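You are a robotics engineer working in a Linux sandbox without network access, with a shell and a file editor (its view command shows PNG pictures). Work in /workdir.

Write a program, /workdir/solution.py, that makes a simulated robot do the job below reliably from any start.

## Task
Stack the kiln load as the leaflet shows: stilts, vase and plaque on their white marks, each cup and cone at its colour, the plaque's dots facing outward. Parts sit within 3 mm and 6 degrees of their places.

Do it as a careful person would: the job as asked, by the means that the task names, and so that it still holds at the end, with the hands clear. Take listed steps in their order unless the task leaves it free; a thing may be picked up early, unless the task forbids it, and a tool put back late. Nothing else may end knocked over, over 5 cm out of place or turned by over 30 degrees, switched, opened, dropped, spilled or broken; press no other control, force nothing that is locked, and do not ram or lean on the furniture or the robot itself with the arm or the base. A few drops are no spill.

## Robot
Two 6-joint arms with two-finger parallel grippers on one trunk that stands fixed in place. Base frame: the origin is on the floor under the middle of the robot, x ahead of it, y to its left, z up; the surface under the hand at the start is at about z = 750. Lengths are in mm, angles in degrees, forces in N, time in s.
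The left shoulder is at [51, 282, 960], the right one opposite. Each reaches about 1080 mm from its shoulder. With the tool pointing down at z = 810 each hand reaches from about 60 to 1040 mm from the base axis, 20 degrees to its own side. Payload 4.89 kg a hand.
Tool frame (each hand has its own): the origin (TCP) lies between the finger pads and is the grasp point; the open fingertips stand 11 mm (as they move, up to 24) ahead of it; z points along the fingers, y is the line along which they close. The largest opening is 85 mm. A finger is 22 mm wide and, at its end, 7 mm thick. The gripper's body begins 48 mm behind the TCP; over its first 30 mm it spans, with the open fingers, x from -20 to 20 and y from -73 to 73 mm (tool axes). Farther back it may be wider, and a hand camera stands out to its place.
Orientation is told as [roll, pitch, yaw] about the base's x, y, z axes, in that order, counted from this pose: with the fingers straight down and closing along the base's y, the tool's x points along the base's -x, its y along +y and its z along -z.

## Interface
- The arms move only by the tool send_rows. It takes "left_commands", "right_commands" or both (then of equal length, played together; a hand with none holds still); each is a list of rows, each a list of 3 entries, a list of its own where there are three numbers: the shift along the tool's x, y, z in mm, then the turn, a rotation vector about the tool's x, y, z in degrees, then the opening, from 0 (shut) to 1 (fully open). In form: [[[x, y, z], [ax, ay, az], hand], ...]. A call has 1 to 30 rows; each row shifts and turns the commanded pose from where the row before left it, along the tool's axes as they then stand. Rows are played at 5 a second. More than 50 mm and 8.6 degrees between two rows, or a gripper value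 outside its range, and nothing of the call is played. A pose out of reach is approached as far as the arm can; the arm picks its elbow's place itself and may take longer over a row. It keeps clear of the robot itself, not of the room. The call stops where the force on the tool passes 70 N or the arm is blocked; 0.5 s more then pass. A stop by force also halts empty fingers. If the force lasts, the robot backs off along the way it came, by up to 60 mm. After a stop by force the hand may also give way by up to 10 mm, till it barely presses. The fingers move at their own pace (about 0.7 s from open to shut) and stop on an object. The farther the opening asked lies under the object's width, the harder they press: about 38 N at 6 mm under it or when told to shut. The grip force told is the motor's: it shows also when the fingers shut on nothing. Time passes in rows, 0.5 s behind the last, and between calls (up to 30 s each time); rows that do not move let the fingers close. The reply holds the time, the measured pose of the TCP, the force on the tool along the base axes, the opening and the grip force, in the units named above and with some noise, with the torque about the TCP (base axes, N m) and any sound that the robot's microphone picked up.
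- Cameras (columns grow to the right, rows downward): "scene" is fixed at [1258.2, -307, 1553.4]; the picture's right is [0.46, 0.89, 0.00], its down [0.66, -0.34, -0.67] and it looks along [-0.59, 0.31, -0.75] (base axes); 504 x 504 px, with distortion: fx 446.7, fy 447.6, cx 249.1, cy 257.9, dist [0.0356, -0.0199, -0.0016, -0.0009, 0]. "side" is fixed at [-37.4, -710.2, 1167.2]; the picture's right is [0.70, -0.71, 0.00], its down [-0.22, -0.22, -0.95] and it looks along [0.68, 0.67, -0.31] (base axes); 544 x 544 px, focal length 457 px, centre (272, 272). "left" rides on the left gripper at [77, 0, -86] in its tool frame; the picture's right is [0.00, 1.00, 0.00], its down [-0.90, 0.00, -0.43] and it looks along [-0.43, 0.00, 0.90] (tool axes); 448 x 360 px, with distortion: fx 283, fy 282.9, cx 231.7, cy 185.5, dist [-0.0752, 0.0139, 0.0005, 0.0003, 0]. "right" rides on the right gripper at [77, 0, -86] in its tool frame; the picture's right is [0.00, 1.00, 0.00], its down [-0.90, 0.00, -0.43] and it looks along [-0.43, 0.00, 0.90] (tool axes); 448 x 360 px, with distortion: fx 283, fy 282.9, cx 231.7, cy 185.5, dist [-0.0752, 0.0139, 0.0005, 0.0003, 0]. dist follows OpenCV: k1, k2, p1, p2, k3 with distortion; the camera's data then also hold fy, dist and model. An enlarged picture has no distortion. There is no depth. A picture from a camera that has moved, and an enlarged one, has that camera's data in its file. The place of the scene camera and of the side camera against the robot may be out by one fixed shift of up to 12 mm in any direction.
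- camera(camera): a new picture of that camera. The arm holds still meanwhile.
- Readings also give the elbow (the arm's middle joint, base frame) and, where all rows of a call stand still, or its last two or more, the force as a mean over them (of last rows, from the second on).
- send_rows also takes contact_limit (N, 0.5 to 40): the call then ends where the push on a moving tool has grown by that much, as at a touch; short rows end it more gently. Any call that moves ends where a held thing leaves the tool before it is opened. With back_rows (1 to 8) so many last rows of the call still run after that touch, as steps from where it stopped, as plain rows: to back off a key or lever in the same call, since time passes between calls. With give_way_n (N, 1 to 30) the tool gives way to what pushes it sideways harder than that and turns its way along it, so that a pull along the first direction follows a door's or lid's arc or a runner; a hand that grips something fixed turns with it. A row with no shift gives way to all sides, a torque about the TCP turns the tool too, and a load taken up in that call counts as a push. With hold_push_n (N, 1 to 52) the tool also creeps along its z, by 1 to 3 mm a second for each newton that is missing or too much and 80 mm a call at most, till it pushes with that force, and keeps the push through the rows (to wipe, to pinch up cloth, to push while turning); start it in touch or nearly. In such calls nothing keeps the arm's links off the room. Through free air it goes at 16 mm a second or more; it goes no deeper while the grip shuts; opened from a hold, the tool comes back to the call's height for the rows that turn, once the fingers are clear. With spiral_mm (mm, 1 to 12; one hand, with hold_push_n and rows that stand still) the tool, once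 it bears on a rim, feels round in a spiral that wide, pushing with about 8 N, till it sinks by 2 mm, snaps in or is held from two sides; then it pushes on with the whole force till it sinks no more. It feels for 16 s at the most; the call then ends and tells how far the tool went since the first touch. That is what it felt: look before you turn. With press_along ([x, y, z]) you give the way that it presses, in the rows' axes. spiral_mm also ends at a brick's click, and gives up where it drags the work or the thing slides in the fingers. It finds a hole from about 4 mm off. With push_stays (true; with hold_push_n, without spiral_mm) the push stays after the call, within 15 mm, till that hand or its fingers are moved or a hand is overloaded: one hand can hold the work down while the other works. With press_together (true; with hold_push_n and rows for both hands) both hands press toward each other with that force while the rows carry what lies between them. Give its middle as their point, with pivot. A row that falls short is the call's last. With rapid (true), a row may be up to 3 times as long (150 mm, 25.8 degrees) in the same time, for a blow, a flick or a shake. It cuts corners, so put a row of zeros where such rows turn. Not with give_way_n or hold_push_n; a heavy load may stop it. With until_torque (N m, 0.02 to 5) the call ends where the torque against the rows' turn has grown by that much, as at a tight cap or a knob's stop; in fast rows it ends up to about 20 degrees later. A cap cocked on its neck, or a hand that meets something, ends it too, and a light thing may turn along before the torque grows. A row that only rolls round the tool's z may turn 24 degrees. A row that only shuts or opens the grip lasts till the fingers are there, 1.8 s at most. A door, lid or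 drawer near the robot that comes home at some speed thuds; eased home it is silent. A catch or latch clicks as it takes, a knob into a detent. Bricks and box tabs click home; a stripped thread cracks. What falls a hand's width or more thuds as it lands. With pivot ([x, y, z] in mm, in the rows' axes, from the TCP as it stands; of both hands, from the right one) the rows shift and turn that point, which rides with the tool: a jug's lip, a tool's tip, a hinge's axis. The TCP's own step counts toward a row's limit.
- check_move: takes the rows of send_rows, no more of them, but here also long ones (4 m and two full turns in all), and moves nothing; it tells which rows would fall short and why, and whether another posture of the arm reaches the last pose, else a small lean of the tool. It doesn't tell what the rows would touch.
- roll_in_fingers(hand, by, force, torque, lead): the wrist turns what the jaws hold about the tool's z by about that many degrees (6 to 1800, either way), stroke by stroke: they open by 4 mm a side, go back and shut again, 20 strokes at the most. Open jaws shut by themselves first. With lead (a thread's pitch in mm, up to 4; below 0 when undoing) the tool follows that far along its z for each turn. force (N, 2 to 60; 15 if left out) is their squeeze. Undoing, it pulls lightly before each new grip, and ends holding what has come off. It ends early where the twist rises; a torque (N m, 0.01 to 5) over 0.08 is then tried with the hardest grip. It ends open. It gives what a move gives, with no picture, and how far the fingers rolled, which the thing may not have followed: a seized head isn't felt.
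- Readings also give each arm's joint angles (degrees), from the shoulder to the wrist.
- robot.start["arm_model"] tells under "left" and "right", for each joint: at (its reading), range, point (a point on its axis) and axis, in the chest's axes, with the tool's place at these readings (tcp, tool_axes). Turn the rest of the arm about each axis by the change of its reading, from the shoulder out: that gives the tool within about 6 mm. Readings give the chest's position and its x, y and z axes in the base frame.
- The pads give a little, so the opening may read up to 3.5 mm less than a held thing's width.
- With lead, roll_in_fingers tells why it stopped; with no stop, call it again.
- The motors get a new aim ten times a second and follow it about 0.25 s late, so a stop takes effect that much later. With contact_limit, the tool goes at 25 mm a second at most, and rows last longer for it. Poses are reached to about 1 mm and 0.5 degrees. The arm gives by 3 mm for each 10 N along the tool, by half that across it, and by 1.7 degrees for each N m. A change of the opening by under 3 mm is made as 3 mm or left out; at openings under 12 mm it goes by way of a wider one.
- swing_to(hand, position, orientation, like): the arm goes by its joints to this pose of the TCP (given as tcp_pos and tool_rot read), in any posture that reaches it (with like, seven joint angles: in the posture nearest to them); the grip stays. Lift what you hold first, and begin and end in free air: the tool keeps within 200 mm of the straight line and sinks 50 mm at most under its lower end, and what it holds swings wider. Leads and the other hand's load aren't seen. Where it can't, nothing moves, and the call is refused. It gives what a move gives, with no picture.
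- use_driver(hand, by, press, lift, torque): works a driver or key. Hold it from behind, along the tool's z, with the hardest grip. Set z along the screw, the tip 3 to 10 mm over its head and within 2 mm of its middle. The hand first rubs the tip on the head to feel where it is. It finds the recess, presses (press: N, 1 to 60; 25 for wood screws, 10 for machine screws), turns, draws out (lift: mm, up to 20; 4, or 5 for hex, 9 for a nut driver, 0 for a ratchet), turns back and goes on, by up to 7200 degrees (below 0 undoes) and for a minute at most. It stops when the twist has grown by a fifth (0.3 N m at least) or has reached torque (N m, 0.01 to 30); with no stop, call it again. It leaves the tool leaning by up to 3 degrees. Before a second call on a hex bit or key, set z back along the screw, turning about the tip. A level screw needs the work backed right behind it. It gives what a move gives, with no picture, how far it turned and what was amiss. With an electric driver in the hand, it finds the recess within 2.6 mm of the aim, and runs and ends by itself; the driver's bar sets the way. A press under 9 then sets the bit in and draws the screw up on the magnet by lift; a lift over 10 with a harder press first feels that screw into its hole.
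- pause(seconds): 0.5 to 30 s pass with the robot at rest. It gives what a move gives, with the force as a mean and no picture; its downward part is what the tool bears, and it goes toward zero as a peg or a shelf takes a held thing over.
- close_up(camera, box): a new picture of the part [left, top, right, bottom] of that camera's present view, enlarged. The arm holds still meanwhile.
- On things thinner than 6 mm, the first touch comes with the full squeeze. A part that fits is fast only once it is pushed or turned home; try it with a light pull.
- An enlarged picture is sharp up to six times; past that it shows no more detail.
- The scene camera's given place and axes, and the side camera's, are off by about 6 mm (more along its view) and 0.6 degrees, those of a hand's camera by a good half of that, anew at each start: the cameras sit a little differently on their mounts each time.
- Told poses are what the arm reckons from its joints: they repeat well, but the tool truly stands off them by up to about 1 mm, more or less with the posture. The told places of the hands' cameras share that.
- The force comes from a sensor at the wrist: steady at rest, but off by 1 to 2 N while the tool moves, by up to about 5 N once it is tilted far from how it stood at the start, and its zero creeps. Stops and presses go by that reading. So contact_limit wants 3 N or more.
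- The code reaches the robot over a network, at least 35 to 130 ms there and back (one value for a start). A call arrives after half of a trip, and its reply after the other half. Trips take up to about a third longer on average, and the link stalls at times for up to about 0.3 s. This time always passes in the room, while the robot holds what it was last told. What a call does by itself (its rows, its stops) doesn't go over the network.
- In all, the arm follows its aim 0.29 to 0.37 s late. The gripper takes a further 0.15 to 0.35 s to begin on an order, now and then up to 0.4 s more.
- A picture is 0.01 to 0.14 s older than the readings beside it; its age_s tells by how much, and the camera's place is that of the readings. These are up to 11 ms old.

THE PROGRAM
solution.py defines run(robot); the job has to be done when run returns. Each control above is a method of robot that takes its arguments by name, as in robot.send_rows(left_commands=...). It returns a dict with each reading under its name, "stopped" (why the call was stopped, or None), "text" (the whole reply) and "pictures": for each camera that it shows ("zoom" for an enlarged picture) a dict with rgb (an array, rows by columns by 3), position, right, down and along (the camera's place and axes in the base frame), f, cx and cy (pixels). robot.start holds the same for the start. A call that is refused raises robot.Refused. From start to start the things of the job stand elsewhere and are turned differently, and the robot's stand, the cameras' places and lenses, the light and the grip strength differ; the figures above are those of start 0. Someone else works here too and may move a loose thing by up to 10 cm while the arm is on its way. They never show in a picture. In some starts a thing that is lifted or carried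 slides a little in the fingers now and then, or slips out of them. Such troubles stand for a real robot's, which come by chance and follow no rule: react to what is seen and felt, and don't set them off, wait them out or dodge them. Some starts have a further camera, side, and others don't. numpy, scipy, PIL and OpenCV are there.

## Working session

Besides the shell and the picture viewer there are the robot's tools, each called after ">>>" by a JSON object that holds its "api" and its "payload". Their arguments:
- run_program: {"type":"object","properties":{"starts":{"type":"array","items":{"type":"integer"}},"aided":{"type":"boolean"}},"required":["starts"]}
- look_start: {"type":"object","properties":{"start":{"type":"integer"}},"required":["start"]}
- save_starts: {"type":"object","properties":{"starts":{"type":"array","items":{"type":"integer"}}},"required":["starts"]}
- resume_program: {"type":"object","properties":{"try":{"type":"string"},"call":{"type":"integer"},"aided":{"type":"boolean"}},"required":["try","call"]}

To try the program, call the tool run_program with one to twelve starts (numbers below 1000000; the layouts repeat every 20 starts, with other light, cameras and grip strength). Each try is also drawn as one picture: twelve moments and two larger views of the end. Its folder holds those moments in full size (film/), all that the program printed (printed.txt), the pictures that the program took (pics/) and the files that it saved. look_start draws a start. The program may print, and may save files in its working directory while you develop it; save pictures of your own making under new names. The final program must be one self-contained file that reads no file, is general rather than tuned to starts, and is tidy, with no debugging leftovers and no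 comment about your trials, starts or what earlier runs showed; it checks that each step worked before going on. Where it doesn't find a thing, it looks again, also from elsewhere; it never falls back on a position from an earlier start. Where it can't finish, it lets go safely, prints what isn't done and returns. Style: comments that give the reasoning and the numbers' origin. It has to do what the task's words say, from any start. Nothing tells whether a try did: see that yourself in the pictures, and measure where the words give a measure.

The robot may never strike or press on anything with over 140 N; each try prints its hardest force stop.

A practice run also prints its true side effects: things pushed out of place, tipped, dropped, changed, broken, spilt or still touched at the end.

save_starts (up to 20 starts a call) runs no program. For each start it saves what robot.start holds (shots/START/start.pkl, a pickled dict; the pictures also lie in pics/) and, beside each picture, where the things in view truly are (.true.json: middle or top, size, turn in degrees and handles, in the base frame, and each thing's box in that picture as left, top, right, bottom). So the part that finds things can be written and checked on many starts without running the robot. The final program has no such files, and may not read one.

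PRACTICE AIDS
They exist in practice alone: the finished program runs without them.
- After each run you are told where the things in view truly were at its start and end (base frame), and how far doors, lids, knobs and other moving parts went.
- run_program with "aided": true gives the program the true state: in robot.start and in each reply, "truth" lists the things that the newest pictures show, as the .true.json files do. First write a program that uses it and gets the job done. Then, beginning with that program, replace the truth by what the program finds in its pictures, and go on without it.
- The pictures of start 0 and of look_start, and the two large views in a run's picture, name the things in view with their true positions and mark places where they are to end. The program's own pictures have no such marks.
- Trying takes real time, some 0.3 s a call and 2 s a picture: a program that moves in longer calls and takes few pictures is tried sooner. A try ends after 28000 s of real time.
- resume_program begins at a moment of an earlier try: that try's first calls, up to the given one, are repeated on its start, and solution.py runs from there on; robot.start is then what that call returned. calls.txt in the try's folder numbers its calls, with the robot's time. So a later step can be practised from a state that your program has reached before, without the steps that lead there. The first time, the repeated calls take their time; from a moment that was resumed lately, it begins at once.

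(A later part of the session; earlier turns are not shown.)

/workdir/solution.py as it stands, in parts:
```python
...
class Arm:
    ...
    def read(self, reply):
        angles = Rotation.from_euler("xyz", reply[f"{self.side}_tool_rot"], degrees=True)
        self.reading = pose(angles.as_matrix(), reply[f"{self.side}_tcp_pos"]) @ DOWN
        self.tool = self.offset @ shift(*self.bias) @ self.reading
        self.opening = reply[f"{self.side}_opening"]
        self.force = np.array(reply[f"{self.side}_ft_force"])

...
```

```bash
cd /workdir && ./final.sh && grep -n "debug\|TROUBLE\|NOTE\|truth\|open(" solution.py; python3 -c "
import ast;ast.parse(open('solution.py').read())"; grep -n "#" solution.py | sed 's/^\([0-9]*\):.*# /\1 /' | grep -v -- '-----' | cut -c1-110 | head -150
```

```text
1991 lines; long: []
never used: set()
21 height of the table top, from the robot's description
28 A picture that shows nothing of use may also leave the arithmetic without an answer.
33 Poses are 4 x 4 matrices; lengths are in mm and angles in degrees throughout.
150 The kit. Sizes were measured in enlarged pictures. A part's origin is the middle of its
151 foot; seen from the kiln's front, x points to the right and y to the back.
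154 pegs, props and the plates' holes
155 the cups' marks on the slab
156 the shelf's two white marks
158 a plate is lifted by the web between
159 in the plaque, corners to the back
161 the props' shoulders, and what is above
192 under a waiting plate
211 The ways in which a shape can rest, by how many quarter turns in the fingers set it upright.
227 the others have like sides all round
253 palm
254 body and force sensor
255 camera
256 connector
260 Pictures, and measuring a body in them by its edges
263 The share of a body's edges that must show for it to count as seen. A part that is there
264 shows 0.45 to 0.95 of them, one that has been moved away about 0.1.
278 Colour differences count double: shadows change the brightness but not the hue.
343 Averaging along the edge takes out the camera's grain.
347 An edge stands out from the slope around it, which a shadow's soft rim doesn't.
348 Grain leaves about 1 grey level a pixel, so from 2.5 on it counts as half sure.
402 The grid is as fine as 2 pixels where 6000 poses allow it.
452 Three circles in steps of 3 degrees: inside the spikes, through them, and outside.
484 Only the pegs tell the slab's front from its back, and wide views hardly show them.
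485 Close ones confirm half of their edges the right way round, and a tenth the wrong way.
501 Edges count in tenths: those of one view share that view's error of pose.
515 Finding things anywhere on the table
518 of the maps; a wide view resolves 1.6 mm
519 all of the table that the hands can reach
547 What the parts' colours read as; cream and grey lie between (-0.1, 0) and (-0.28, 0).
616 Near a given point, only 160 mm to each side are searched.
696 A thing that shows only in part earns only that part of its score.
717 Walls and leaflets are pale too, but run on for longer than a part does.
756 An arm with its hand and camera
760 where the left hand waits; the right one opposite
761 the tool's axes with the fingers straight down
775 from this arm's reckoning to the common one
776 from its readings to its camera's reckoning
778 what was last asked for
781 the camera's true place against the told one
782 tool poses: worked toward, and failed at
783 the table's colour in this camera
784 the y at which the wall on the left begins
826 The other arm waits along a line from its shoulder to REST; each is 200 mm wide.
828 Low down and within 250 mm of the trunk, the wrist comes up against that.
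830 The links are 817 mm long together and fold to 150; the roll ends at 175 degrees.
859 A row may take 50 mm and 8.6 degrees.
867 A leaning hand that turns swings the wrist outward, so the way may have to bend.
904 Rows are relative, so the reckoned aim drifts; the readings scatter by 0.3 mm.
938 Pictures are sharp up to six times.
944 Rows are relative: counting from the pose seen takes out what the arm fell short by.
950 Where the hand has room, and how a part can be held
1009 The fingers have to close nearly level, from no more than 65 degrees off the vertical.
1015 The wrist's joints are housings of about 60 mm radius.
1017 The hand comes and goes along its fingers for up to 35 mm.
1025 For each shape: its width between the pads, how low on it the fingertips go (and how high,
1026 when it is upside down), how much wider the fingers come in, how far they rise to be clear
1027 of it, the headings of the grip, and the turn after which it looks the same.
1028 A cone is gripped by a face and the opposite edge, above what goes into the socket.
1029 A plate is gripped by the web between its finger holes, with the tips just through them.
1054 The shallower grip is for a plate flat on the table, the leaning one for a far one.
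1061 Halfway between a cone's face and its edge is 2.3 mm from its axis.
1063 The pads' foremost corner comes just to `low`, or to `high`.
1067 a prop that lies is taken wherever it is free
1070 on its side it is taken by top and bottom
1074 A cone that lies squirts out of a grip on its sloping faces. But 12 mm from its tip,
1075 where it is 10.5 wide, its edges are off the table: a grounded pad's corner gets under.
1080 Where there is little room the fingers come in narrower.
1092 Setting down from more than 45 degrees often brings the camera too near the table.
1099 What is where
1108 points at which to look, once it is missed
1109 a plate's pose on its stand
1110 where it belongs, if other places are told from it
1128 how far a peg, spigot or socket rim stands above the seat
1152 its error passes on to the cones, which add 0.6 mm
1170 where the leaflets (x) and the wall (y) begin
1172 The leaflet's steps, in its order. The colours are read off the rings and the dots.
1202 it hides all that came before it
1204 and a cup hides its stilt
1219 The leaflets' tops are 270 mm above the table.
1242 its turn about its own axis doesn't show: put x level
1244 of its three like faces, count the lowest as the front
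1357 It may rest in any way, on the ground or propped on something.
1364 Outlines look much the same end for end, so each half turn is tried too, about
1365 the middle of the whole and about that of its main piece.
1373 Of two that look alike, the one that rests on the ground is meant.
1376 Chance matches stay under 0.45 in both. Against a ground of the part's own colour
1377 the likeness is low, and the edges have to be the clearer for it.
1380 On its white ring a stilt doesn't stand out at all; the bare ring scores 0.25.
1389 The job
1392 What a hand holds: `at` is the part's pose in the tool frame.
1408 ---- moving ----
1420 higher up the reach is less, so the way is checked once more
1424 it may slide down by about a pad's length without falling
1445 ---- looking ----
1465 Where there is no room, the hand leans less, then rises, then turns less.
1481 the slab scores about 0.8, the plates 0.4
1495 The arms' reckonings differ by up to 2 mm; both are shifted to agree on the slab.
1529 the plates first: they hide other things
1556 Wide views don't tell how a cone is turned, or the plaque's front from its back.
1581 A frame between the pads, with its z as nearly downward as they allow.
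1585 One view hardly tells a slide from a shift sideways, but weight only pulls down:
1586 a shift is believed only where it explains the picture clearly better.
1601 a plate hides all that is under it
1609 the plaque is light enough to be nudged by a cone
1631 ---- handling ----
1664 half up and half back along the fingers keeps the part in view
1693 The fingers have centred the part between them.
1712 It was planned with room to spare; this allows for the margins in the hand's model.
1723 A part that only has to be set right isn't lifted to where it could fall far.
1731 A miss leaves the part on a rim; later tries go 1.2 mm to each side of the sighting.
1740 on a spigot it would tip in the fingers before it is felt
1744 The lowest rim to be caught on is a peg's top, 6.5 mm above the seat.
1754 Opened in one go, the squeezed pads may flick a light part aside by 2 or 3 mm.
1757 cones ride along in the plaque
1765 on its side it may roll or settle
1783 A round part that is laid down may have any side up.
1798 5 mm apart, the tips bear on its faces 4 mm under the ridge, over the centre of mass.
1801 The cone itself is low enough to pass under a plate on its stand.
1860 The last resorts are a waiting plate, and then the parts that are already placed.
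1878 it fell right, or was hidden for a while
1894 A plate that is down on its props is located by their spigots.
1908 ---- when things go wrong ----
1919 back to where it came from
```

>>> {"api": "run_program", "payload": {"starts": [207,208,209,210,211,212,213,214,215,216,217,218]}}

```text
start 207: the program ran to its end; ended at 725 s after 401 calls; force stops 0; side effects: none; picture: runs/033_start207/film.png
truly, at the start (base frame, mm): tall kiln prop middle [855.0, 33.0, 801.0], turned -148.0 degrees; tall kiln prop middle [515.0, 91.0, 801.0], turned 53.0 degrees; tall kiln prop middle [513.0, 183.0, 801.0], turned -166.0 degrees; short kiln prop middle [530.0, -183.0, 793.0], turned -148.0 degrees; short kiln prop middle [569.0, 27.0, 793.0], turned 45.0 degrees; short kiln prop middle [503.0, -116.0, 793.0], turned 53.0 degrees; kiln stilt middle [686.0, 174.0, 759.0], turned 54.0 degrees; unfired pink cup middle [446.0, 419.0, 773.0], turned -34.0 degrees; kiln stilt middle [680.0, 256.0, 759.0], turned 157.0 degrees; unfired blue cup middle [601.0, 270.0, 773.0], turned 10.0 degrees; kiln shelf middle [805.0, 232.0, 776.0], turned -90.0 degrees; kiln cover middle [824.0, -234.0, 776.0], turned -90.0 degrees; unfired green vase middle [591.0, -289.0, 776.0], turned -154.0 degrees; cone plaque middle [688.0, -176.0, 758.0], turned -91.0 degrees; yellow witness cone middle [660.0, -447.0, 777.0], turned -8.0 degrees; pink witness cone middle [640.0, -208.0, 777.0], turned 32.0 degrees
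truly, at the end (base frame, mm): tall kiln prop middle [752.0, 0.0, 820.0], turned -133.0 degrees; tall kiln prop middle [650.0, 80.0, 820.0], turned 53.0 degrees; tall kiln prop middle [651.0, -80.0, 820.0], turned -136.0 degrees; short kiln prop middle [650.0, -80.0, 907.0], turned -119.0 degrees; short kiln prop middle [751.0, 0.0, 907.0], turned 45.0 degrees; short kiln prop middle [651.0, 80.0, 907.0], turned 37.0 degrees; kiln stilt middle [700.0, 44.0, 779.0], turned 30.0 degrees; unfired pink cup middle [699.0, 43.0, 811.0], turned -65.0 degrees; kiln stilt middle [700.0, -43.0, 779.0], turned 150.0 degrees; unfired blue cup middle [700.0, -43.0, 811.0], turned -25.0 degrees; kiln shelf middle [700.0, 0.0, 859.0], turned -90.0 degrees; kiln cover middle [700.0, 0.0, 938.0], turned -90.0 degrees; unfired green vase middle [732.0, 68.0, 890.0], turned -65.0 degrees; cone plaque middle [654.0, 0.0, 872.0], turned -90.0 degrees; yellow witness cone middle [651.0, 32.0, 897.0], turned 30.0 degrees; pink witness cone middle [654.0, 0.0, 897.0], turned -90.0 degrees
The load is stacked.

start 208: the program ran to its end; ended at 727 s after 400 calls; force stops 0; side effects: none; picture: runs/033_start208/film.png
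truly, at the start (base frame, mm): tall kiln prop middle [551.0, 257.0, 801.0], turned 143.0 degrees; tall kiln prop middle [475.0, -58.0, 801.0], turned -68.0 degrees; tall kiln prop middle [871.0, 55.0, 801.0], turned 29.0 degrees; short kiln prop middle [878.0, -74.0, 793.0], turned 102.0 degrees; short kiln prop middle [582.0, -193.0, 793.0], turned -10.0 degrees; short kiln prop middle [549.0, -330.0, 793.0], turned -39.0 degrees; kiln stilt middle [646.0, 149.0, 759.0], turned 80.0 degrees; unfired pink cup middle [504.0, 359.0, 773.0], turned -176.0 degrees; kiln stilt middle [702.0, 271.0, 759.0], turned 109.0 degrees; unfired blue cup middle [767.0, 400.0, 773.0], turned 105.0 degrees; kiln shelf middle [826.0, 223.0, 776.0], turned -95.0 degrees; kiln cover middle [823.0, -238.0, 776.0], turned -87.0 degrees; unfired green vase middle [722.0, -423.0, 776.0], turned 22.0 degrees; cone plaque middle [703.0, -204.0, 758.0], turned -92.0 degrees; yellow witness cone middle [719.0, -322.0, 777.0], turned 135.0 degrees; pink witness cone middle [657.0, -165.0, 777.0], turned -11.0 degrees
truly, at the end (base frame, mm): tall kiln prop middle [651.0, 80.0, 820.0], turned 128.0 degrees; tall kiln prop middle [650.0, -80.0, 820.0], turned -67.0 degrees; tall kiln prop middle [752.0, 0.0, 820.0], turned 29.0 degrees; short kiln prop middle [752.0, 0.0, 907.0], turned 117.0 degrees; short kiln prop middle [651.0, 80.0, 907.0], turned 35.0 degrees; short kiln prop middle [651.0, -80.0, 907.0], turned 6.0 degrees; kiln stilt middle [699.0, 43.0, 779.0], turned 30.0 degrees; unfired pink cup middle [700.0, 43.0, 811.0], turned 168.0 degrees; kiln stilt middle [701.0, -43.0, 779.0], turned 30.0 degrees; unfired blue cup middle [700.0, -43.0, 811.0], turned 75.0 degrees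; kiln shelf middle [701.0, 0.0, 859.0], turned -90.0 degrees; kiln cover middle [701.0, -1.0, 938.0], turned -90.0 degrees; unfired green vase middle [733.0, 68.0, 890.0], turned 67.0 degrees; cone plaque middle [655.0, 0.0, 872.0], turned -89.0 degrees; yellow witness cone middle [652.0, 27.0, 897.0], turned 149.0 degrees; pink witness cone middle [652.0, 1.0, 897.0], turned 31.0 degrees
The load is stacked.

start 209: the program ran to its end; ended at 731 s after 404 calls; force stops 0; side effects: none; picture: runs/033_start209/film.png
truly, at the start (base frame, mm): tall kiln prop middle [758.0, 406.0, 801.0], turned -107.0 degrees; tall kiln prop middle [893.0, 29.0, 801.0], turned 22.0 degrees; tall kiln prop middle [524.0, 303.0, 801.0], turned -143.0 degrees; short kiln prop middle [779.0, -445.0, 793.0], turned 103.0 degrees; short kiln prop middle [559.0, -193.0, 793.0], turned -41.0 degrees; short kiln prop middle [615.0, -15.0, 793.0], turned 66.0 degrees; kiln stilt middle [738.0, 153.0, 759.0], turned -25.0 degrees; unfired pink cup middle [660.0, 212.0, 773.0], turned -177.0 degrees; kiln stilt middle [748.0, 246.0, 759.0], turned -101.0 degrees; unfired blue cup middle [741.0, 336.0, 773.0], turned 59.0 degrees; kiln shelf middle [874.0, 271.0, 776.0], turned -85.0 degrees; kiln cover middle [866.0, -231.0, 776.0], turned -94.0 degrees; unfired green vase middle [620.0, -408.0, 776.0], turned -166.0 degrees; cone plaque middle [642.0, -179.0, 758.0], turned 157.0 degrees; yellow witness cone middle [868.0, -401.0, 777.0], turned 151.0 degrees; pink witness cone middle [660.0, -278.0, 777.0], turned -3.0 degrees
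truly, at the end (base frame, mm): tall kiln prop middle [701.0, -80.0, 820.0], turned -92.0 degrees; tall kiln prop middle [803.0, 0.0, 820.0], turned 36.0 degrees; tall kiln prop middle [701.0, 80.0, 820.0], turned -158.0 degrees; short kiln prop middle [701.0, -81.0, 907.0], turned 148.0 degrees; short kiln prop middle [701.0, 79.0, 907.0], turned 19.0 degrees; short kiln prop middle [803.0, 0.0, 907.0], turned 81.0 degrees; kiln stilt middle [750.0, 43.0, 779.0], turned 31.0 degrees; unfired pink cup middle [750.0, 43.0, 811.0], turned 168.0 degrees; kiln stilt middle [750.0, -43.0, 779.0], turned 150.0 degrees; unfired blue cup middle [750.0, -43.0, 811.0], turned -2.0 degrees; kiln shelf middle [751.0, 0.0, 859.0], turned -90.0 degrees; kiln cover middle [751.0, 0.0, 938.0], turned -90.0 degrees; unfired green vase middle [783.0, 68.0, 890.0], turned -121.0 degrees; cone plaque middle [704.0, -1.0, 872.0], turned -89.0 degrees; yellow witness cone middle [700.0, 27.0, 897.0], turned 149.0 degrees; pink witness cone middle [701.0, 1.0, 897.0], turned 31.0 degrees
The load is stacked.

start 210: the program ran to its end; ended at 964 s after 497 calls; force stops 0; side effects: none; picture: runs/033_start210/film.png
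truly, at the start (base frame, mm): tall kiln prop middle [552.0, 203.0, 801.0], turned -147.0 degrees; tall kiln prop middle [805.0, 152.0, 801.0], turned 129.0 degrees; tall kiln prop middle [640.0, 452.0, 801.0], turned 57.0 degrees; short kiln prop middle [555.0, -318.0, 793.0], turned 5.0 degrees; short kiln prop middle [477.0, 11.0, 793.0], turned -84.0 degrees; short kiln prop middle [498.0, -157.0, 793.0], turned 144.0 degrees; kiln stilt middle [669.0, 274.0, 759.0], turned 87.0 degrees; unfired pink cup middle [409.0, 388.0, 773.0], turned -22.0 degrees; kiln stilt middle [577.0, 354.0, 759.0], turned 98.0 degrees; unfired blue cup middle [760.0, 557.0, 773.0], turned 80.0 degrees; kiln shelf middle [832.0, 324.0, 776.0], turned -86.0 degrees; kiln cover middle [805.0, -135.0, 776.0], turned -90.0 degrees; unfired green vase middle [559.0, -227.0, 776.0], turned -63.0 degrees; cone plaque middle [557.0, 32.0, 758.0], turned 2.0 degrees; yellow witness cone middle [611.0, -298.0, 777.0], turned -166.0 degrees; pink witness cone middle [713.0, -170.0, 754.0], turned -141.0 degrees
truly, at the end (base frame, mm): tall kiln prop middle [651.0, 180.0, 820.0], turned -162.0 degrees; tall kiln prop middle [752.0, 100.0, 820.0], turned 129.0 degrees; tall kiln prop middle [650.0, 20.0, 820.0], turned 57.0 degrees; short kiln prop middle [651.0, 20.0, 907.0], turned 50.0 degrees; short kiln prop middle [752.0, 100.0, 907.0], turned -70.0 degrees; short kiln prop middle [651.0, 180.0, 907.0], turned 128.0 degrees; kiln stilt middle [700.0, 143.0, 779.0], turned 30.0 degrees; unfired pink cup middle [701.0, 143.0, 811.0], turned -52.0 degrees; kiln stilt middle [701.0, 57.0, 779.0], turned 30.0 degrees; unfired blue cup middle [700.0, 57.0, 811.0], turned 5.0 degrees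; kiln shelf middle [701.0, 100.0, 859.0], turned -90.0 degrees; kiln cover middle [700.0, 99.0, 938.0], turned -90.0 degrees; unfired green vase middle [733.0, 168.0, 890.0], turned -35.0 degrees; cone plaque middle [655.0, 100.0, 872.0], turned -90.0 degrees; yellow witness cone middle [656.0, 129.0, 897.0], turned -90.0 degrees; pink witness cone middle [655.0, 100.0, 897.0], turned -92.0 degrees
Looking again, because the vase is not where it was.
The load is stacked.

start 211: the program ran to its end; ended at 804 s after 466 calls; force stops 0; side effects: none; picture: runs/033_start211/film.png
truly, at the start (base frame, mm): tall kiln prop middle [633.0, 35.0, 801.0], turned 103.0 degrees; tall kiln prop middle [529.0, 71.0, 801.0], turned 123.0 degrees; tall kiln prop middle [892.0, 17.0, 801.0], turned -22.0 degrees; short kiln prop middle [589.0, 107.0, 793.0], turned 36.0 degrees; short kiln prop middle [573.0, -63.0, 793.0], turned -58.0 degrees; short kiln prop middle [652.0, -376.0, 793.0], turned 80.0 degrees; kiln stilt middle [754.0, 168.0, 759.0], turned 84.0 degrees; unfired pink cup middle [568.0, 365.0, 773.0], turned -108.0 degrees; kiln stilt middle [663.0, 221.0, 759.0], turned 117.0 degrees; unfired blue cup middle [763.0, 329.0, 773.0], turned 25.0 degrees; kiln shelf middle [883.0, 218.0, 776.0], turned -90.0 degrees; kiln cover middle [860.0, -263.0, 776.0], turned -103.0 degrees; unfired green vase middle [570.0, -278.0, 776.0], turned 161.0 degrees; cone plaque middle [596.0, -144.0, 758.0], turned -61.0 degrees; yellow witness cone middle [846.0, -434.0, 777.0], turned 22.0 degrees; pink witness cone middle [692.0, -195.0, 777.0], turned 82.0 degrees
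truly, at the end (base frame, mm): tall kiln prop middle [700.0, 80.0, 820.0], turned 103.0 degrees; tall kiln prop middle [701.0, -80.0, 820.0], turned 109.0 degrees; tall kiln prop middle [802.0, -1.0, 820.0], turned -22.0 degrees; short kiln prop middle [700.0, 79.0, 907.0], turned 6.0 degrees; short kiln prop middle [803.0, 0.0, 907.0], turned -43.0 degrees; short kiln prop middle [700.0, -80.0, 907.0], turned 125.0 degrees; kiln stilt middle [750.0, 42.0, 779.0], turned 30.0 degrees; unfired pink cup middle [750.0, 43.0, 811.0], turned -123.0 degrees; kiln stilt middle [750.0, -44.0, 779.0], turned 150.0 degrees; unfired blue cup middle [750.0, -44.0, 811.0], turned -5.0 degrees; kiln shelf middle [750.0, 0.0, 859.0], turned -90.0 degrees; kiln cover middle [750.0, 0.0, 938.0], turned -90.0 degrees; unfired green vase middle [782.0, 67.0, 890.0], turned -169.0 degrees; cone plaque middle [705.0, 0.0, 872.0], turned -90.0 degrees; yellow witness cone middle [701.0, 32.0, 897.0], turned 30.0 degrees; pink witness cone middle [702.0, -2.0, 897.0], turned 150.0 degrees
Looking again, because the stilt is not where it was.
The load is stacked.

start 212: the program ran to its end; ended at 909 s after 444 calls; force stops 0; side effects: none; picture: runs/033_start212/film.png
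truly, at the start (base frame, mm): tall kiln prop middle [855.0, 368.0, 801.0], turned -174.0 degrees; tall kiln prop middle [573.0, -62.0, 801.0], turned 114.0 degrees; tall kiln prop middle [580.0, 67.0, 801.0], turned -26.0 degrees; short kiln prop middle [823.0, 1.0, 793.0], turned 80.0 degrees; short kiln prop middle [779.0, -472.0, 793.0], turned 99.0 degrees; short kiln prop middle [627.0, -168.0, 793.0], turned 118.0 degrees; kiln stilt middle [649.0, 177.0, 759.0], turned -9.0 degrees; unfired pink cup middle [422.0, 264.0, 773.0], turned 43.0 degrees; kiln stilt middle [573.0, 155.0, 759.0], turned -173.0 degrees; unfired blue cup middle [534.0, 319.0, 773.0], turned 111.0 degrees; kiln shelf middle [829.0, 226.0, 776.0], turned -96.0 degrees; kiln cover middle [829.0, -219.0, 776.0], turned -87.0 degrees; unfired green vase middle [607.0, -394.0, 776.0], turned -81.0 degrees; cone plaque middle [704.0, -177.0, 758.0], turned -66.0 degrees; yellow witness cone middle [729.0, -393.0, 777.0], turned -1.0 degrees; pink witness cone middle [733.0, -271.0, 754.0], turned -87.0 degrees
truly, at the end (base frame, mm): tall kiln prop middle [651.0, -80.0, 820.0], turned -156.0 degrees; tall kiln prop middle [651.0, 80.0, 820.0], turned 129.0 degrees; tall kiln prop middle [752.0, 0.0, 820.0], turned -11.0 degrees; short kiln prop middle [752.0, 1.0, 907.0], turned 65.0 degrees; short kiln prop middle [650.0, -80.0, 907.0], turned 159.0 degrees; short kiln prop middle [650.0, 81.0, 907.0], turned 132.0 degrees; kiln stilt middle [700.0, 43.0, 779.0], turned 30.0 degrees; unfired pink cup middle [701.0, 43.0, 811.0], turned 27.0 degrees; kiln stilt middle [700.0, -43.0, 779.0], turned 150.0 degrees; unfired blue cup middle [700.0, -43.0, 811.0], turned 77.0 degrees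; kiln shelf middle [700.0, 0.0, 859.0], turned -90.0 degrees; kiln cover middle [701.0, 0.0, 938.0], turned -90.0 degrees; unfired green vase middle [732.0, 68.0, 890.0], turned -36.0 degrees; cone plaque middle [654.0, 0.0, 872.0], turned -89.0 degrees; yellow witness cone middle [650.0, 32.0, 897.0], turned 29.0 degrees; pink witness cone middle [654.0, 0.0, 897.0], turned -90.0 degrees
The load is stacked.

start 213: the program ran to its end; ended at 1210 s after 627 calls; force stops 0; side effects: none; picture: runs/033_start213/film.png
truly, at the start (base frame, mm): tall kiln prop middle [434.0, -57.0, 801.0], turned 151.0 degrees; tall kiln prop middle [484.0, 64.0, 801.0], turned 104.0 degrees; tall kiln prop middle [530.0, -89.0, 801.0], turned -171.0 degrees; short kiln prop middle [640.0, -440.0, 793.0], turned 10.0 degrees; short kiln prop middle [511.0, 8.0, 793.0], turned 65.0 degrees; short kiln prop middle [577.0, -290.0, 793.0], turned 171.0 degrees; kiln stilt middle [628.0, 157.0, 759.0], turned -10.0 degrees; unfired pink cup middle [538.0, 179.0, 773.0], turned 11.0 degrees; kiln stilt middle [610.0, 244.0, 759.0], turned 10.0 degrees; unfired blue cup middle [679.0, 391.0, 773.0], turned 103.0 degrees; kiln shelf middle [769.0, 235.0, 776.0], turned -83.0 degrees; kiln cover middle [779.0, -238.0, 776.0], turned -94.0 degrees; unfired green vase middle [416.0, -246.0, 776.0], turned 54.0 degrees; cone plaque middle [549.0, -223.0, 758.0], turned -25.0 degrees; yellow witness cone middle [820.0, -400.0, 777.0], turned -29.0 degrees; pink witness cone middle [658.0, -255.0, 777.0], turned 70.0 degrees
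truly, at the end (base frame, mm): tall kiln prop middle [600.0, -80.0, 820.0], turned 136.0 degrees; tall kiln prop middle [601.0, 80.0, 820.0], turned 104.0 degrees; tall kiln prop middle [702.0, 0.0, 820.0], turned -141.0 degrees; short kiln prop middle [600.0, -79.0, 907.0], turned 70.0 degrees; short kiln prop middle [702.0, 0.0, 907.0], turned 80.0 degrees; short kiln prop middle [600.0, 80.0, 907.0], turned -144.0 degrees; kiln stilt middle [650.0, 43.0, 779.0], turned 30.0 degrees; unfired pink cup middle [649.0, 43.0, 811.0], turned 11.0 degrees; kiln stilt middle [650.0, -43.0, 779.0], turned 30.0 degrees; unfired blue cup middle [650.0, -43.0, 811.0], turned 73.0 degrees; kiln shelf middle [650.0, 0.0, 859.0], turned -90.0 degrees; kiln cover middle [651.0, 0.0, 938.0], turned -90.0 degrees; unfired green vase middle [682.0, 68.0, 890.0], turned 83.0 degrees; cone plaque middle [605.0, -1.0, 872.0], turned -90.0 degrees; yellow witness cone middle [602.0, 32.0, 897.0], turned 30.0 degrees; pink witness cone middle [601.0, -2.0, 897.0], turned 150.0 degrees
Looking again, because the stilt is not where it was.
Looking again, because the plaque lies askew in the fingers.
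Looking again, because the yellow cone is not where it was.
The load is stacked.

start 214: the program ran to its end; ended at 838 s after 471 calls; force stops 0; side effects: none; picture: runs/033_start214/film.png
truly, at the start (base frame, mm): tall kiln prop middle [907.0, 82.0, 801.0], turned -10.0 degrees; tall kiln prop middle [617.0, 48.0, 801.0], turned -42.0 degrees; tall kiln prop middle [627.0, 270.0, 801.0], turned -179.0 degrees; short kiln prop middle [589.0, -27.0, 793.0], turned -68.0 degrees; short kiln prop middle [688.0, -477.0, 793.0], turned -114.0 degrees; short kiln prop middle [904.0, -432.0, 793.0], turned -153.0 degrees; kiln stilt middle [753.0, 151.0, 759.0], turned 54.0 degrees; unfired pink cup middle [602.0, 427.0, 773.0], turned -119.0 degrees; kiln stilt middle [696.0, 251.0, 759.0], turned 36.0 degrees; unfired blue cup middle [828.0, 402.0, 773.0], turned 8.0 degrees; kiln shelf middle [926.0, 249.0, 776.0], turned -91.0 degrees; kiln cover middle [907.0, -241.0, 776.0], turned -91.0 degrees; unfired green vase middle [635.0, -412.0, 776.0], turned 26.0 degrees; cone plaque middle [673.0, -203.0, 758.0], turned 94.0 degrees; yellow witness cone middle [883.0, -387.0, 777.0], turned 124.0 degrees; pink witness cone middle [676.0, -285.0, 777.0], turned 134.0 degrees
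truly, at the end (base frame, mm): tall kiln prop middle [853.0, 0.0, 820.0], turned -8.0 degrees; tall kiln prop middle [750.0, 80.0, 820.0], turned -45.0 degrees; tall kiln prop middle [750.0, -79.0, 820.0], turned -164.0 degrees; short kiln prop middle [852.0, 0.0, 907.0], turned -68.0 degrees; short kiln prop middle [750.0, -80.0, 907.0], turned -54.0 degrees; short kiln prop middle [750.0, 80.0, 907.0], turned -90.0 degrees; kiln stilt middle [800.0, 43.0, 779.0], turned 30.0 degrees; unfired pink cup middle [800.0, 43.0, 811.0], turned -164.0 degrees; kiln stilt middle [800.0, -43.0, 779.0], turned 30.0 degrees; unfired blue cup middle [800.0, -43.0, 811.0], turned -7.0 degrees; kiln shelf middle [800.0, 0.0, 859.0], turned -90.0 degrees; kiln cover middle [800.0, -1.0, 938.0], turned -90.0 degrees; unfired green vase middle [832.0, 68.0, 890.0], turned 72.0 degrees; cone plaque middle [754.0, -1.0, 872.0], turned -89.0 degrees; yellow witness cone middle [750.0, 28.0, 897.0], turned 150.0 degrees; pink witness cone middle [755.0, -1.0, 897.0], turned -88.0 degrees
Looking again, because the plaque is not where it was.
The load is stacked.

start 215: the program ran to its end; ended at 744 s after 402 calls; force stops 0; side effects: none; picture: runs/033_start215/film.png
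truly, at the start (base frame, mm): tall kiln prop middle [813.0, -65.0, 801.0], turned -104.0 degrees; tall kiln prop middle [433.0, 195.0, 801.0], turned -38.0 degrees; tall kiln prop middle [572.0, 108.0, 801.0], turned -37.0 degrees; short kiln prop middle [650.0, -144.0, 793.0], turned 111.0 degrees; short kiln prop middle [597.0, -121.0, 793.0], turned -177.0 degrees; short kiln prop middle [543.0, 171.0, 793.0], turned -119.0 degrees; kiln stilt middle [684.0, 163.0, 759.0], turned 152.0 degrees; unfired pink cup middle [419.0, 392.0, 773.0], turned -40.0 degrees; kiln stilt middle [668.0, 263.0, 759.0], turned 64.0 degrees; unfired blue cup middle [582.0, 281.0, 773.0], turned -129.0 degrees; kiln shelf middle [807.0, 242.0, 776.0], turned -87.0 degrees; kiln cover middle [810.0, -226.0, 776.0], turned -87.0 degrees; unfired green vase middle [487.0, -293.0, 776.0], turned 132.0 degrees; cone plaque middle [542.0, -179.0, 758.0], turned -178.0 degrees; yellow witness cone middle [787.0, -421.0, 777.0], turned -10.0 degrees; pink witness cone middle [632.0, -295.0, 777.0], turned 58.0 degrees
truly, at the end (base frame, mm): tall kiln prop middle [752.0, 1.0, 820.0], turned -119.0 degrees; tall kiln prop middle [650.0, -80.0, 820.0], turned -8.0 degrees; tall kiln prop middle [650.0, 79.0, 820.0], turned -33.0 degrees; short kiln prop middle [752.0, 0.0, 907.0], turned -8.0 degrees; short kiln prop middle [650.0, -80.0, 907.0], turned -147.0 degrees; short kiln prop middle [651.0, 80.0, 907.0], turned -148.0 degrees; kiln stilt middle [700.0, 43.0, 779.0], turned 150.0 degrees; unfired pink cup middle [700.0, 43.0, 811.0], turned -71.0 degrees; kiln stilt middle [700.0, -43.0, 779.0], turned 30.0 degrees; unfired blue cup middle [700.0, -43.0, 811.0], turned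 -159.0 degrees; kiln shelf middle [701.0, 0.0, 859.0], turned -90.0 degrees; kiln cover middle [700.0, 0.0, 938.0], turned -90.0 degrees; unfired green vase middle [732.0, 68.0, 890.0], turned 162.0 degrees; cone plaque middle [654.0, -1.0, 872.0], turned -89.0 degrees; yellow witness cone middle [654.0, 30.0, 897.0], turned -89.0 degrees; pink witness cone middle [651.0, -4.0, 897.0], turned 151.0 degrees
The load is stacked.

start 216: the program ran to its end; ended at 835 s after 442 calls; force stops 0; side effects: none; picture: runs/033_start216/film.png
truly, at the start (base frame, mm): tall kiln prop middle [667.0, 359.0, 801.0], turned 86.0 degrees; tall kiln prop middle [608.0, 160.0, 801.0], turned 13.0 degrees; tall kiln prop middle [828.0, 312.0, 801.0], turned -119.0 degrees; short kiln prop middle [550.0, -72.0, 793.0], turned 83.0 degrees; short kiln prop middle [941.0, -48.0, 793.0], turned -125.0 degrees; short kiln prop middle [627.0, -25.0, 793.0], turned -115.0 degrees; kiln stilt middle [824.0, 140.0, 759.0], turned 90.0 degrees; unfired pink cup middle [604.0, 430.0, 773.0], turned -136.0 degrees; kiln stilt middle [732.0, 165.0, 759.0], turned 120.0 degrees; unfired blue cup middle [724.0, 345.0, 773.0], turned 179.0 degrees; kiln shelf middle [936.0, 258.0, 776.0], turned -91.0 degrees; kiln cover middle [905.0, -235.0, 776.0], turned -90.0 degrees; unfired green vase middle [637.0, -413.0, 776.0], turned 93.0 degrees; cone plaque middle [683.0, -173.0, 758.0], turned -56.0 degrees; yellow witness cone middle [803.0, -336.0, 777.0], turned -111.0 degrees; pink witness cone middle [787.0, -194.0, 781.0], turned -94.0 degrees
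truly, at the end (base frame, mm): tall kiln prop middle [750.0, -80.0, 820.0], turned 101.0 degrees; tall kiln prop middle [851.0, 0.0, 820.0], turned 13.0 degrees; tall kiln prop middle [750.0, 79.0, 820.0], turned -134.0 degrees; short kiln prop middle [750.0, -80.0, 907.0], turned 112.0 degrees; short kiln prop middle [852.0, 0.0, 907.0], turned -65.0 degrees; short kiln prop middle [750.0, 80.0, 907.0], turned -146.0 degrees; kiln stilt middle [800.0, 43.0, 779.0], turned 30.0 degrees; unfired pink cup middle [800.0, 42.0, 811.0], turned 134.0 degrees; kiln stilt middle [800.0, -44.0, 779.0], turned 30.0 degrees; unfired blue cup middle [800.0, -43.0, 811.0], turned 150.0 degrees; kiln shelf middle [800.0, 0.0, 859.0], turned -90.0 degrees; kiln cover middle [800.0, 0.0, 938.0], turned -90.0 degrees; unfired green vase middle [832.0, 67.0, 890.0], turned 138.0 degrees; cone plaque middle [754.0, 1.0, 872.0], turned -91.0 degrees; yellow witness cone middle [754.0, 31.0, 897.0], turned -91.0 degrees; pink witness cone middle [750.0, 0.0, 897.0], turned 149.0 degrees
Looking again, because the stilt is not where it was.
The load is stacked.

start 217: the program ran to its end; ended at 755 s after 405 calls; force stops 0; side effects: none; picture: runs/033_start217/film.png
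truly, at the start (base frame, mm): tall kiln prop middle [568.0, -82.0, 801.0], turned -80.0 degrees; tall kiln prop middle [564.0, 20.0, 801.0], turned 49.0 degrees; tall kiln prop middle [554.0, 294.0, 801.0], turned -18.0 degrees; short kiln prop middle [469.0, 84.0, 793.0], turned -93.0 degrees; short kiln prop middle [511.0, -116.0, 793.0], turned -29.0 degrees; short kiln prop middle [601.0, -446.0, 793.0], turned -157.0 degrees; kiln stilt middle [574.0, 155.0, 759.0], turned -62.0 degrees; unfired pink cup middle [547.0, 429.0, 773.0], turned 33.0 degrees; kiln stilt middle [628.0, 286.0, 759.0], turned -164.0 degrees; unfired blue cup middle [651.0, 411.0, 773.0], turned 161.0 degrees; kiln shelf middle [807.0, 238.0, 776.0], turned -86.0 degrees; kiln cover middle [816.0, -242.0, 776.0], turned -92.0 degrees; unfired green vase middle [564.0, -305.0, 776.0], turned -120.0 degrees; cone plaque middle [604.0, -176.0, 758.0], turned 90.0 degrees; yellow witness cone middle [792.0, -374.0, 777.0], turned -79.0 degrees; pink witness cone middle [518.0, -206.0, 777.0], turned -89.0 degrees
truly, at the end (base frame, mm): tall kiln prop middle [650.0, 80.0, 820.0], turned -65.0 degrees; tall kiln prop middle [753.0, 1.0, 820.0], turned 64.0 degrees; tall kiln prop middle [650.0, -80.0, 820.0], turned -2.0 degrees; short kiln prop middle [650.0, 80.0, 907.0], turned -123.0 degrees; short kiln prop middle [752.0, 0.0, 907.0], turned -14.0 degrees; short kiln prop middle [650.0, -80.0, 907.0], turned -97.0 degrees; kiln stilt middle [701.0, 43.0, 779.0], turned -90.0 degrees; unfired pink cup middle [701.0, 43.0, 811.0], turned 4.0 degrees; kiln stilt middle [700.0, -43.0, 779.0], turned 150.0 degrees; unfired blue cup middle [700.0, -44.0, 811.0], turned 131.0 degrees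; kiln shelf middle [700.0, 0.0, 859.0], turned -90.0 degrees; kiln cover middle [700.0, 0.0, 938.0], turned -90.0 degrees; unfired green vase middle [732.0, 67.0, 890.0], turned -75.0 degrees; cone plaque middle [654.0, 0.0, 872.0], turned -89.0 degrees; yellow witness cone middle [650.0, 32.0, 897.0], turned 31.0 degrees; pink witness cone middle [651.0, -2.0, 897.0], turned 151.0 degrees
The load is stacked.

start 218: the program ran to its end; ended at 2466 s after 1281 calls; force stops 0; side effects: none; picture: runs/033_start218/film.png
truly, at the start (base frame, mm): tall kiln prop middle [851.0, 371.0, 801.0], turned -153.0 degrees; tall kiln prop middle [605.0, -126.0, 801.0], turned -33.0 degrees; tall kiln prop middle [590.0, 142.0, 801.0], turned 32.0 degrees; short kiln prop middle [600.0, -49.0, 793.0], turned 35.0 degrees; short kiln prop middle [593.0, 26.0, 793.0], turned 14.0 degrees; short kiln prop middle [721.0, -465.0, 793.0], turned -1.0 degrees; kiln stilt middle [708.0, 171.0, 759.0], turned 157.0 degrees; unfired pink cup middle [604.0, 312.0, 773.0], turned 140.0 degrees; kiln stilt middle [622.0, 209.0, 759.0], turned 79.0 degrees; unfired blue cup middle [722.0, 364.0, 773.0], turned 107.0 degrees; kiln shelf middle [842.0, 231.0, 776.0], turned -89.0 degrees; kiln cover middle [850.0, -226.0, 776.0], turned -96.0 degrees; unfired green vase middle [655.0, -437.0, 776.0], turned -68.0 degrees; cone plaque middle [635.0, -215.0, 758.0], turned -124.0 degrees; yellow witness cone middle [799.0, -426.0, 777.0], turned 119.0 degrees; pink witness cone middle [730.0, -312.0, 781.0], turned -95.0 degrees
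truly, at the end (base frame, mm): tall kiln prop middle [851.0, 371.0, 801.0], turned -153.0 degrees; tall kiln prop middle [499.0, -20.0, 801.0], turned -35.0 degrees; tall kiln prop middle [419.0, -101.0, 801.0], turned 2.0 degrees; short kiln prop middle [600.0, -49.0, 793.0], turned 35.0 degrees; short kiln prop middle [593.0, 26.0, 793.0], turned 14.0 degrees; short kiln prop middle [721.0, -465.0, 793.0], turned -1.0 degrees; kiln stilt middle [750.0, 43.0, 779.0], turned 150.0 degrees; unfired pink cup middle [750.0, 42.0, 811.0], turned 125.0 degrees; kiln stilt middle [750.0, -43.0, 779.0], turned 150.0 degrees; unfired blue cup middle [750.0, -44.0, 811.0], turned 107.0 degrees; kiln shelf middle [842.0, 231.0, 776.0], turned -89.0 degrees; kiln cover middle [850.0, -226.0, 776.0], turned -96.0 degrees; unfired green vase middle [655.0, -437.0, 776.0], turned -68.0 degrees; cone plaque middle [635.0, -215.0, 758.0], turned -124.0 degrees; yellow witness cone middle [799.0, -426.0, 777.0], turned 119.0 degrees; pink witness cone middle [730.0, -312.0, 781.0], turned -95.0 degrees
Looking again, because no hand has room to take the tall prop to its place.
Looking again, because no hand has room to take the tall prop to its place.
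Looking again, because no hand has room to take the tall prop to its place.
Looking again, because no hand has room to take the tall prop to its place.
Looking again, because no hand has room to take the tall prop to its place.
Looking again, because no hand has room to take the tall prop to its place.
Looking again, because no hand has room to take the tall prop to its place.
Looking again, because no hand has room to take the tall prop to its place.
Not in place: tall prop, tall prop, tall prop, short prop, short prop, short prop, yellow cone, pink cone, green cone, vase, plaque, shelf, cover.
```

```bash
cd /workdir; ls runs/033_start218 runs/033_start218/pics | head -30; head -c 1500 runs/033_start218/calls.txt
```

```text
runs/033_start218:
calls.txt
film
film.png
pics
printed.txt
solution.py

runs/033_start218/pics:
000_left.json
000_left.png
000_right.json
000_right.png
000_scene.json
000_scene.png
000_side.json
000_side.png
004_zoom.json
004_zoom.png
006_zoom.json
006_zoom.png
008_zoom.json
008_zoom.png
011_zoom.json
011_zoom.png
013_zoom.json
013_zoom.png
015_zoom.json
015_zoom.png
019_zoom.json
1 3.1 s send_rows
2 6.0 s send_rows
3 6.1 s close_up
4 8.5 s send_rows
5 8.6 s close_up
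6 10.9 s send_rows
7 11.0 s close_up
8 13.7 s send_rows
9 13.8 s close_up
10 16.1 s send_rows
11 16.2 s close_up
12 18.5 s send_rows
13 18.6 s close_up
14 21.4 s send_rows
15 22.7 s send_rows
16 22.8 s close_up
17 25.1 s send_rows
18 25.2 s close_up
19 27.6 s send_rows
20 27.6 s close_up
21 30.4 s send_rows
22 30.4 s close_up
23 32.8 s send_rows
24 32.9 s close_up
25 35.2 s send_rows
26 35.3 s close_up
27 41.5 s send_rows
28 41.5 s close_up
29 46.3 s send_rows
30 46.4 s close_up
31 49.7 s send_rows
32 49.8 s close_up
33 53.1 s send_rows
34 53.2 s close_up
35 56.4 s send_rows
36 56.4 s close_up
37 59.6 s send_rows
38 59.7 s close_up
39 65.6 s send_rows
40 69.8 s send_rows
41 69.8 s close_up
42 74.6 s send_rows
43 74.7 s close_up
44 78.0 s send_rows
45 78.1 s close_up
46 81.4 s send_rows
47 81.5 s close_up
48 84.7 s send_rows
49 84.7 s close_up
50 87.9 s send_rows
51 88.0 s close_up
52 107.6 s send_rows
53 107.7 s close_up
54 111.6 s send_rows
55 111.7 s close_up
56 117.5 s send_rows
57 117.6 s close_up
58 124.8 s send_rows
59 124.9 s close_up
60 128.3 s send_rows
61 128.3 s close_up
62 133.5 s send_rows
63 133.6 s close_up
64 141.5 s send_rows
65 141.7 s close_up
66 145.9 s send_rows
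67 146.0 s close_up
68 147.2 s send_rows
69 149.3 s send_rows
70 151.4 s send_rows
71 151.5 s close_up
72 155.2 s send_rows
73 155.2 s close_up
74 162.9 s send_rows
75 166.0 s send_rows
76 166.1 s close_up
77 1
```

View /workdir/runs/033_start218/film.png

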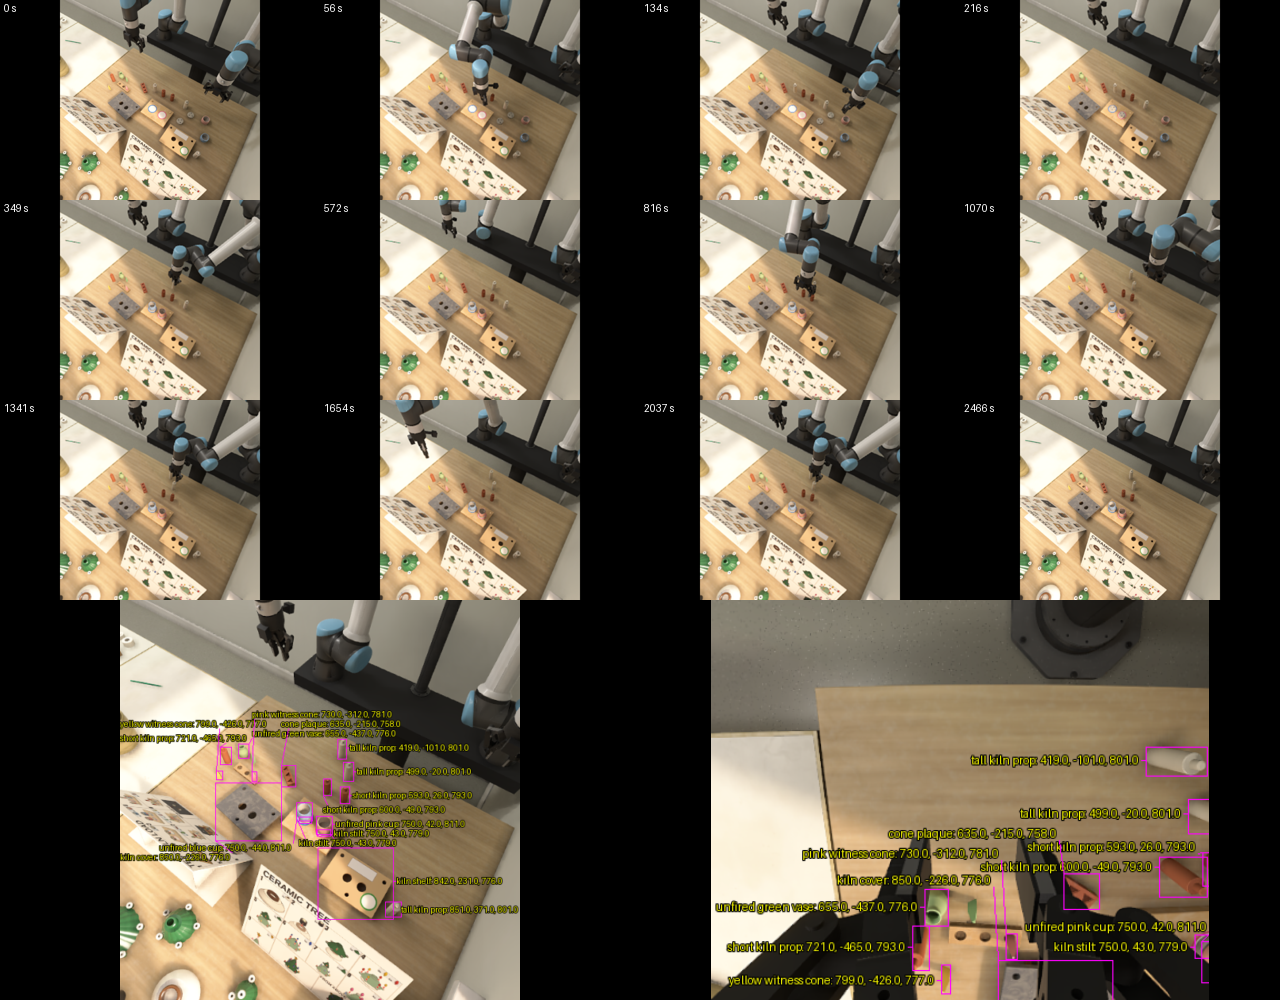

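```bash
cd /workdir && cat runs/033_start218/pics/004_zoom.json; ls runs/033_start218/pics | wc -l; cat tmp/rm.py | head -40; python3 - <<'EOF'
from PIL import Image
import glob
fs=sorted(glob.glob('/workdir/runs/033_start218/pics/*_zoom.png'))[:12]
W=Image.new('RGB',(448*4,360*3))
for i,f in enumerate(fs): W.paste(Image.open(f).resize((448,360)),(448*(i%4),360*(i//4)))
W.resize((1344,810)).save('/workdir/tmp/o.png')
EOF
```

```text
{"position": [369.0, 379.6, 1207.2], "right": [0.0007, 1.0, 0.0005], "down": [0.9637, -0.0009, 0.2669], "along": [0.2669, 0.0003, -0.9637], "f": 261.0, "cx": 232.4, "cy": 185.2, "age_s": 0.041}946
from q2 import *
import resource; resource.setrlimit(resource.RLIMIT_AS,(3<<30,3<<30))
cv2.setNumThreads(1)
def loadsome(d,keep):
    cams={'left':Cam(),'right':Cam()}; V=[]
    for e in pickle.load(open(f'/workdir/runs/{d}/log.pkl','rb')):
        for k in ('mount','offset','told_mount','wood'):
            if k in e: setattr(cams[e['side']],k,e[k])
        if not keep(e): continue
        t=e['told']; p=dict(rgb=e['rgb'],f=e['f'],cx=e['c'][0],cy=e['c'][1],right=t[:3,0],down=t[:3,1],along=t[:3,2],position=t[:3,3])
        v=View(p,cams[e['side']],e['opening']); v.tag=e['tag']; v.side=e['side']; v.e=e; V.append(v)
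    return V
RIMS=Shape([np.vstack([triangle(22.8,z,*at) for z in (16.1,16.2)]) for at in SOCKETS])
def scores(views,at,others):
    middle=shift(*PLAQUE.middle)
    ends=[at]+[at@middle@turn(axis,180)@inverse(middle) for axis in "xyz"]
    return ' '.join(f"[{lean(e):3.0f} ax{heading(e[:2,2]):4.0f} {fit(views,RIMS,e,(1,1,0,0,0,0),[*others,(PLAQUE,e)])[1]:.2f} n{sum(len(Edges(v,RIMS,e,[*others,(PLAQUE,e)],1).points) for v in views):3}]" for e in ends)
if __name__=='__main__':
  D=pickle.load(open('reg0.pkl','rb'))+pickle.load(open('reg1.pkl','rb'))
  for d in D:
    if d['name']!='plaque': continue
    n=d['n']; vs=loadsome(d['run'],lambda e:e['tag']=='circle_around' and n-5<=e['n']<=n)[-3:]
    print(d['run'],n,d['tr']['tilt'],scores(vs,max(d['C'],key=lambda c:c['q'])['at'],[]),flush=True)
  for run in ('028_start116','028_start108','028_start113','028_start120','025_start16','026_start16','028_start118'):
    for v in loadsome(run,lambda e:e['tag']=='measure' and e['fits'] and e['fits'][0]['shape']=='PLAQUE'):
        f=v.e['fits'][0]
        tr=[t for t in v.e['truth'] if 'plaque' in t['name']]
        print(run,v.e['n'],tr and tr[0]['tilt'],scores([v],f['at'],[(globals()[n],a) for n,a in f['others']]),flush=True)
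```

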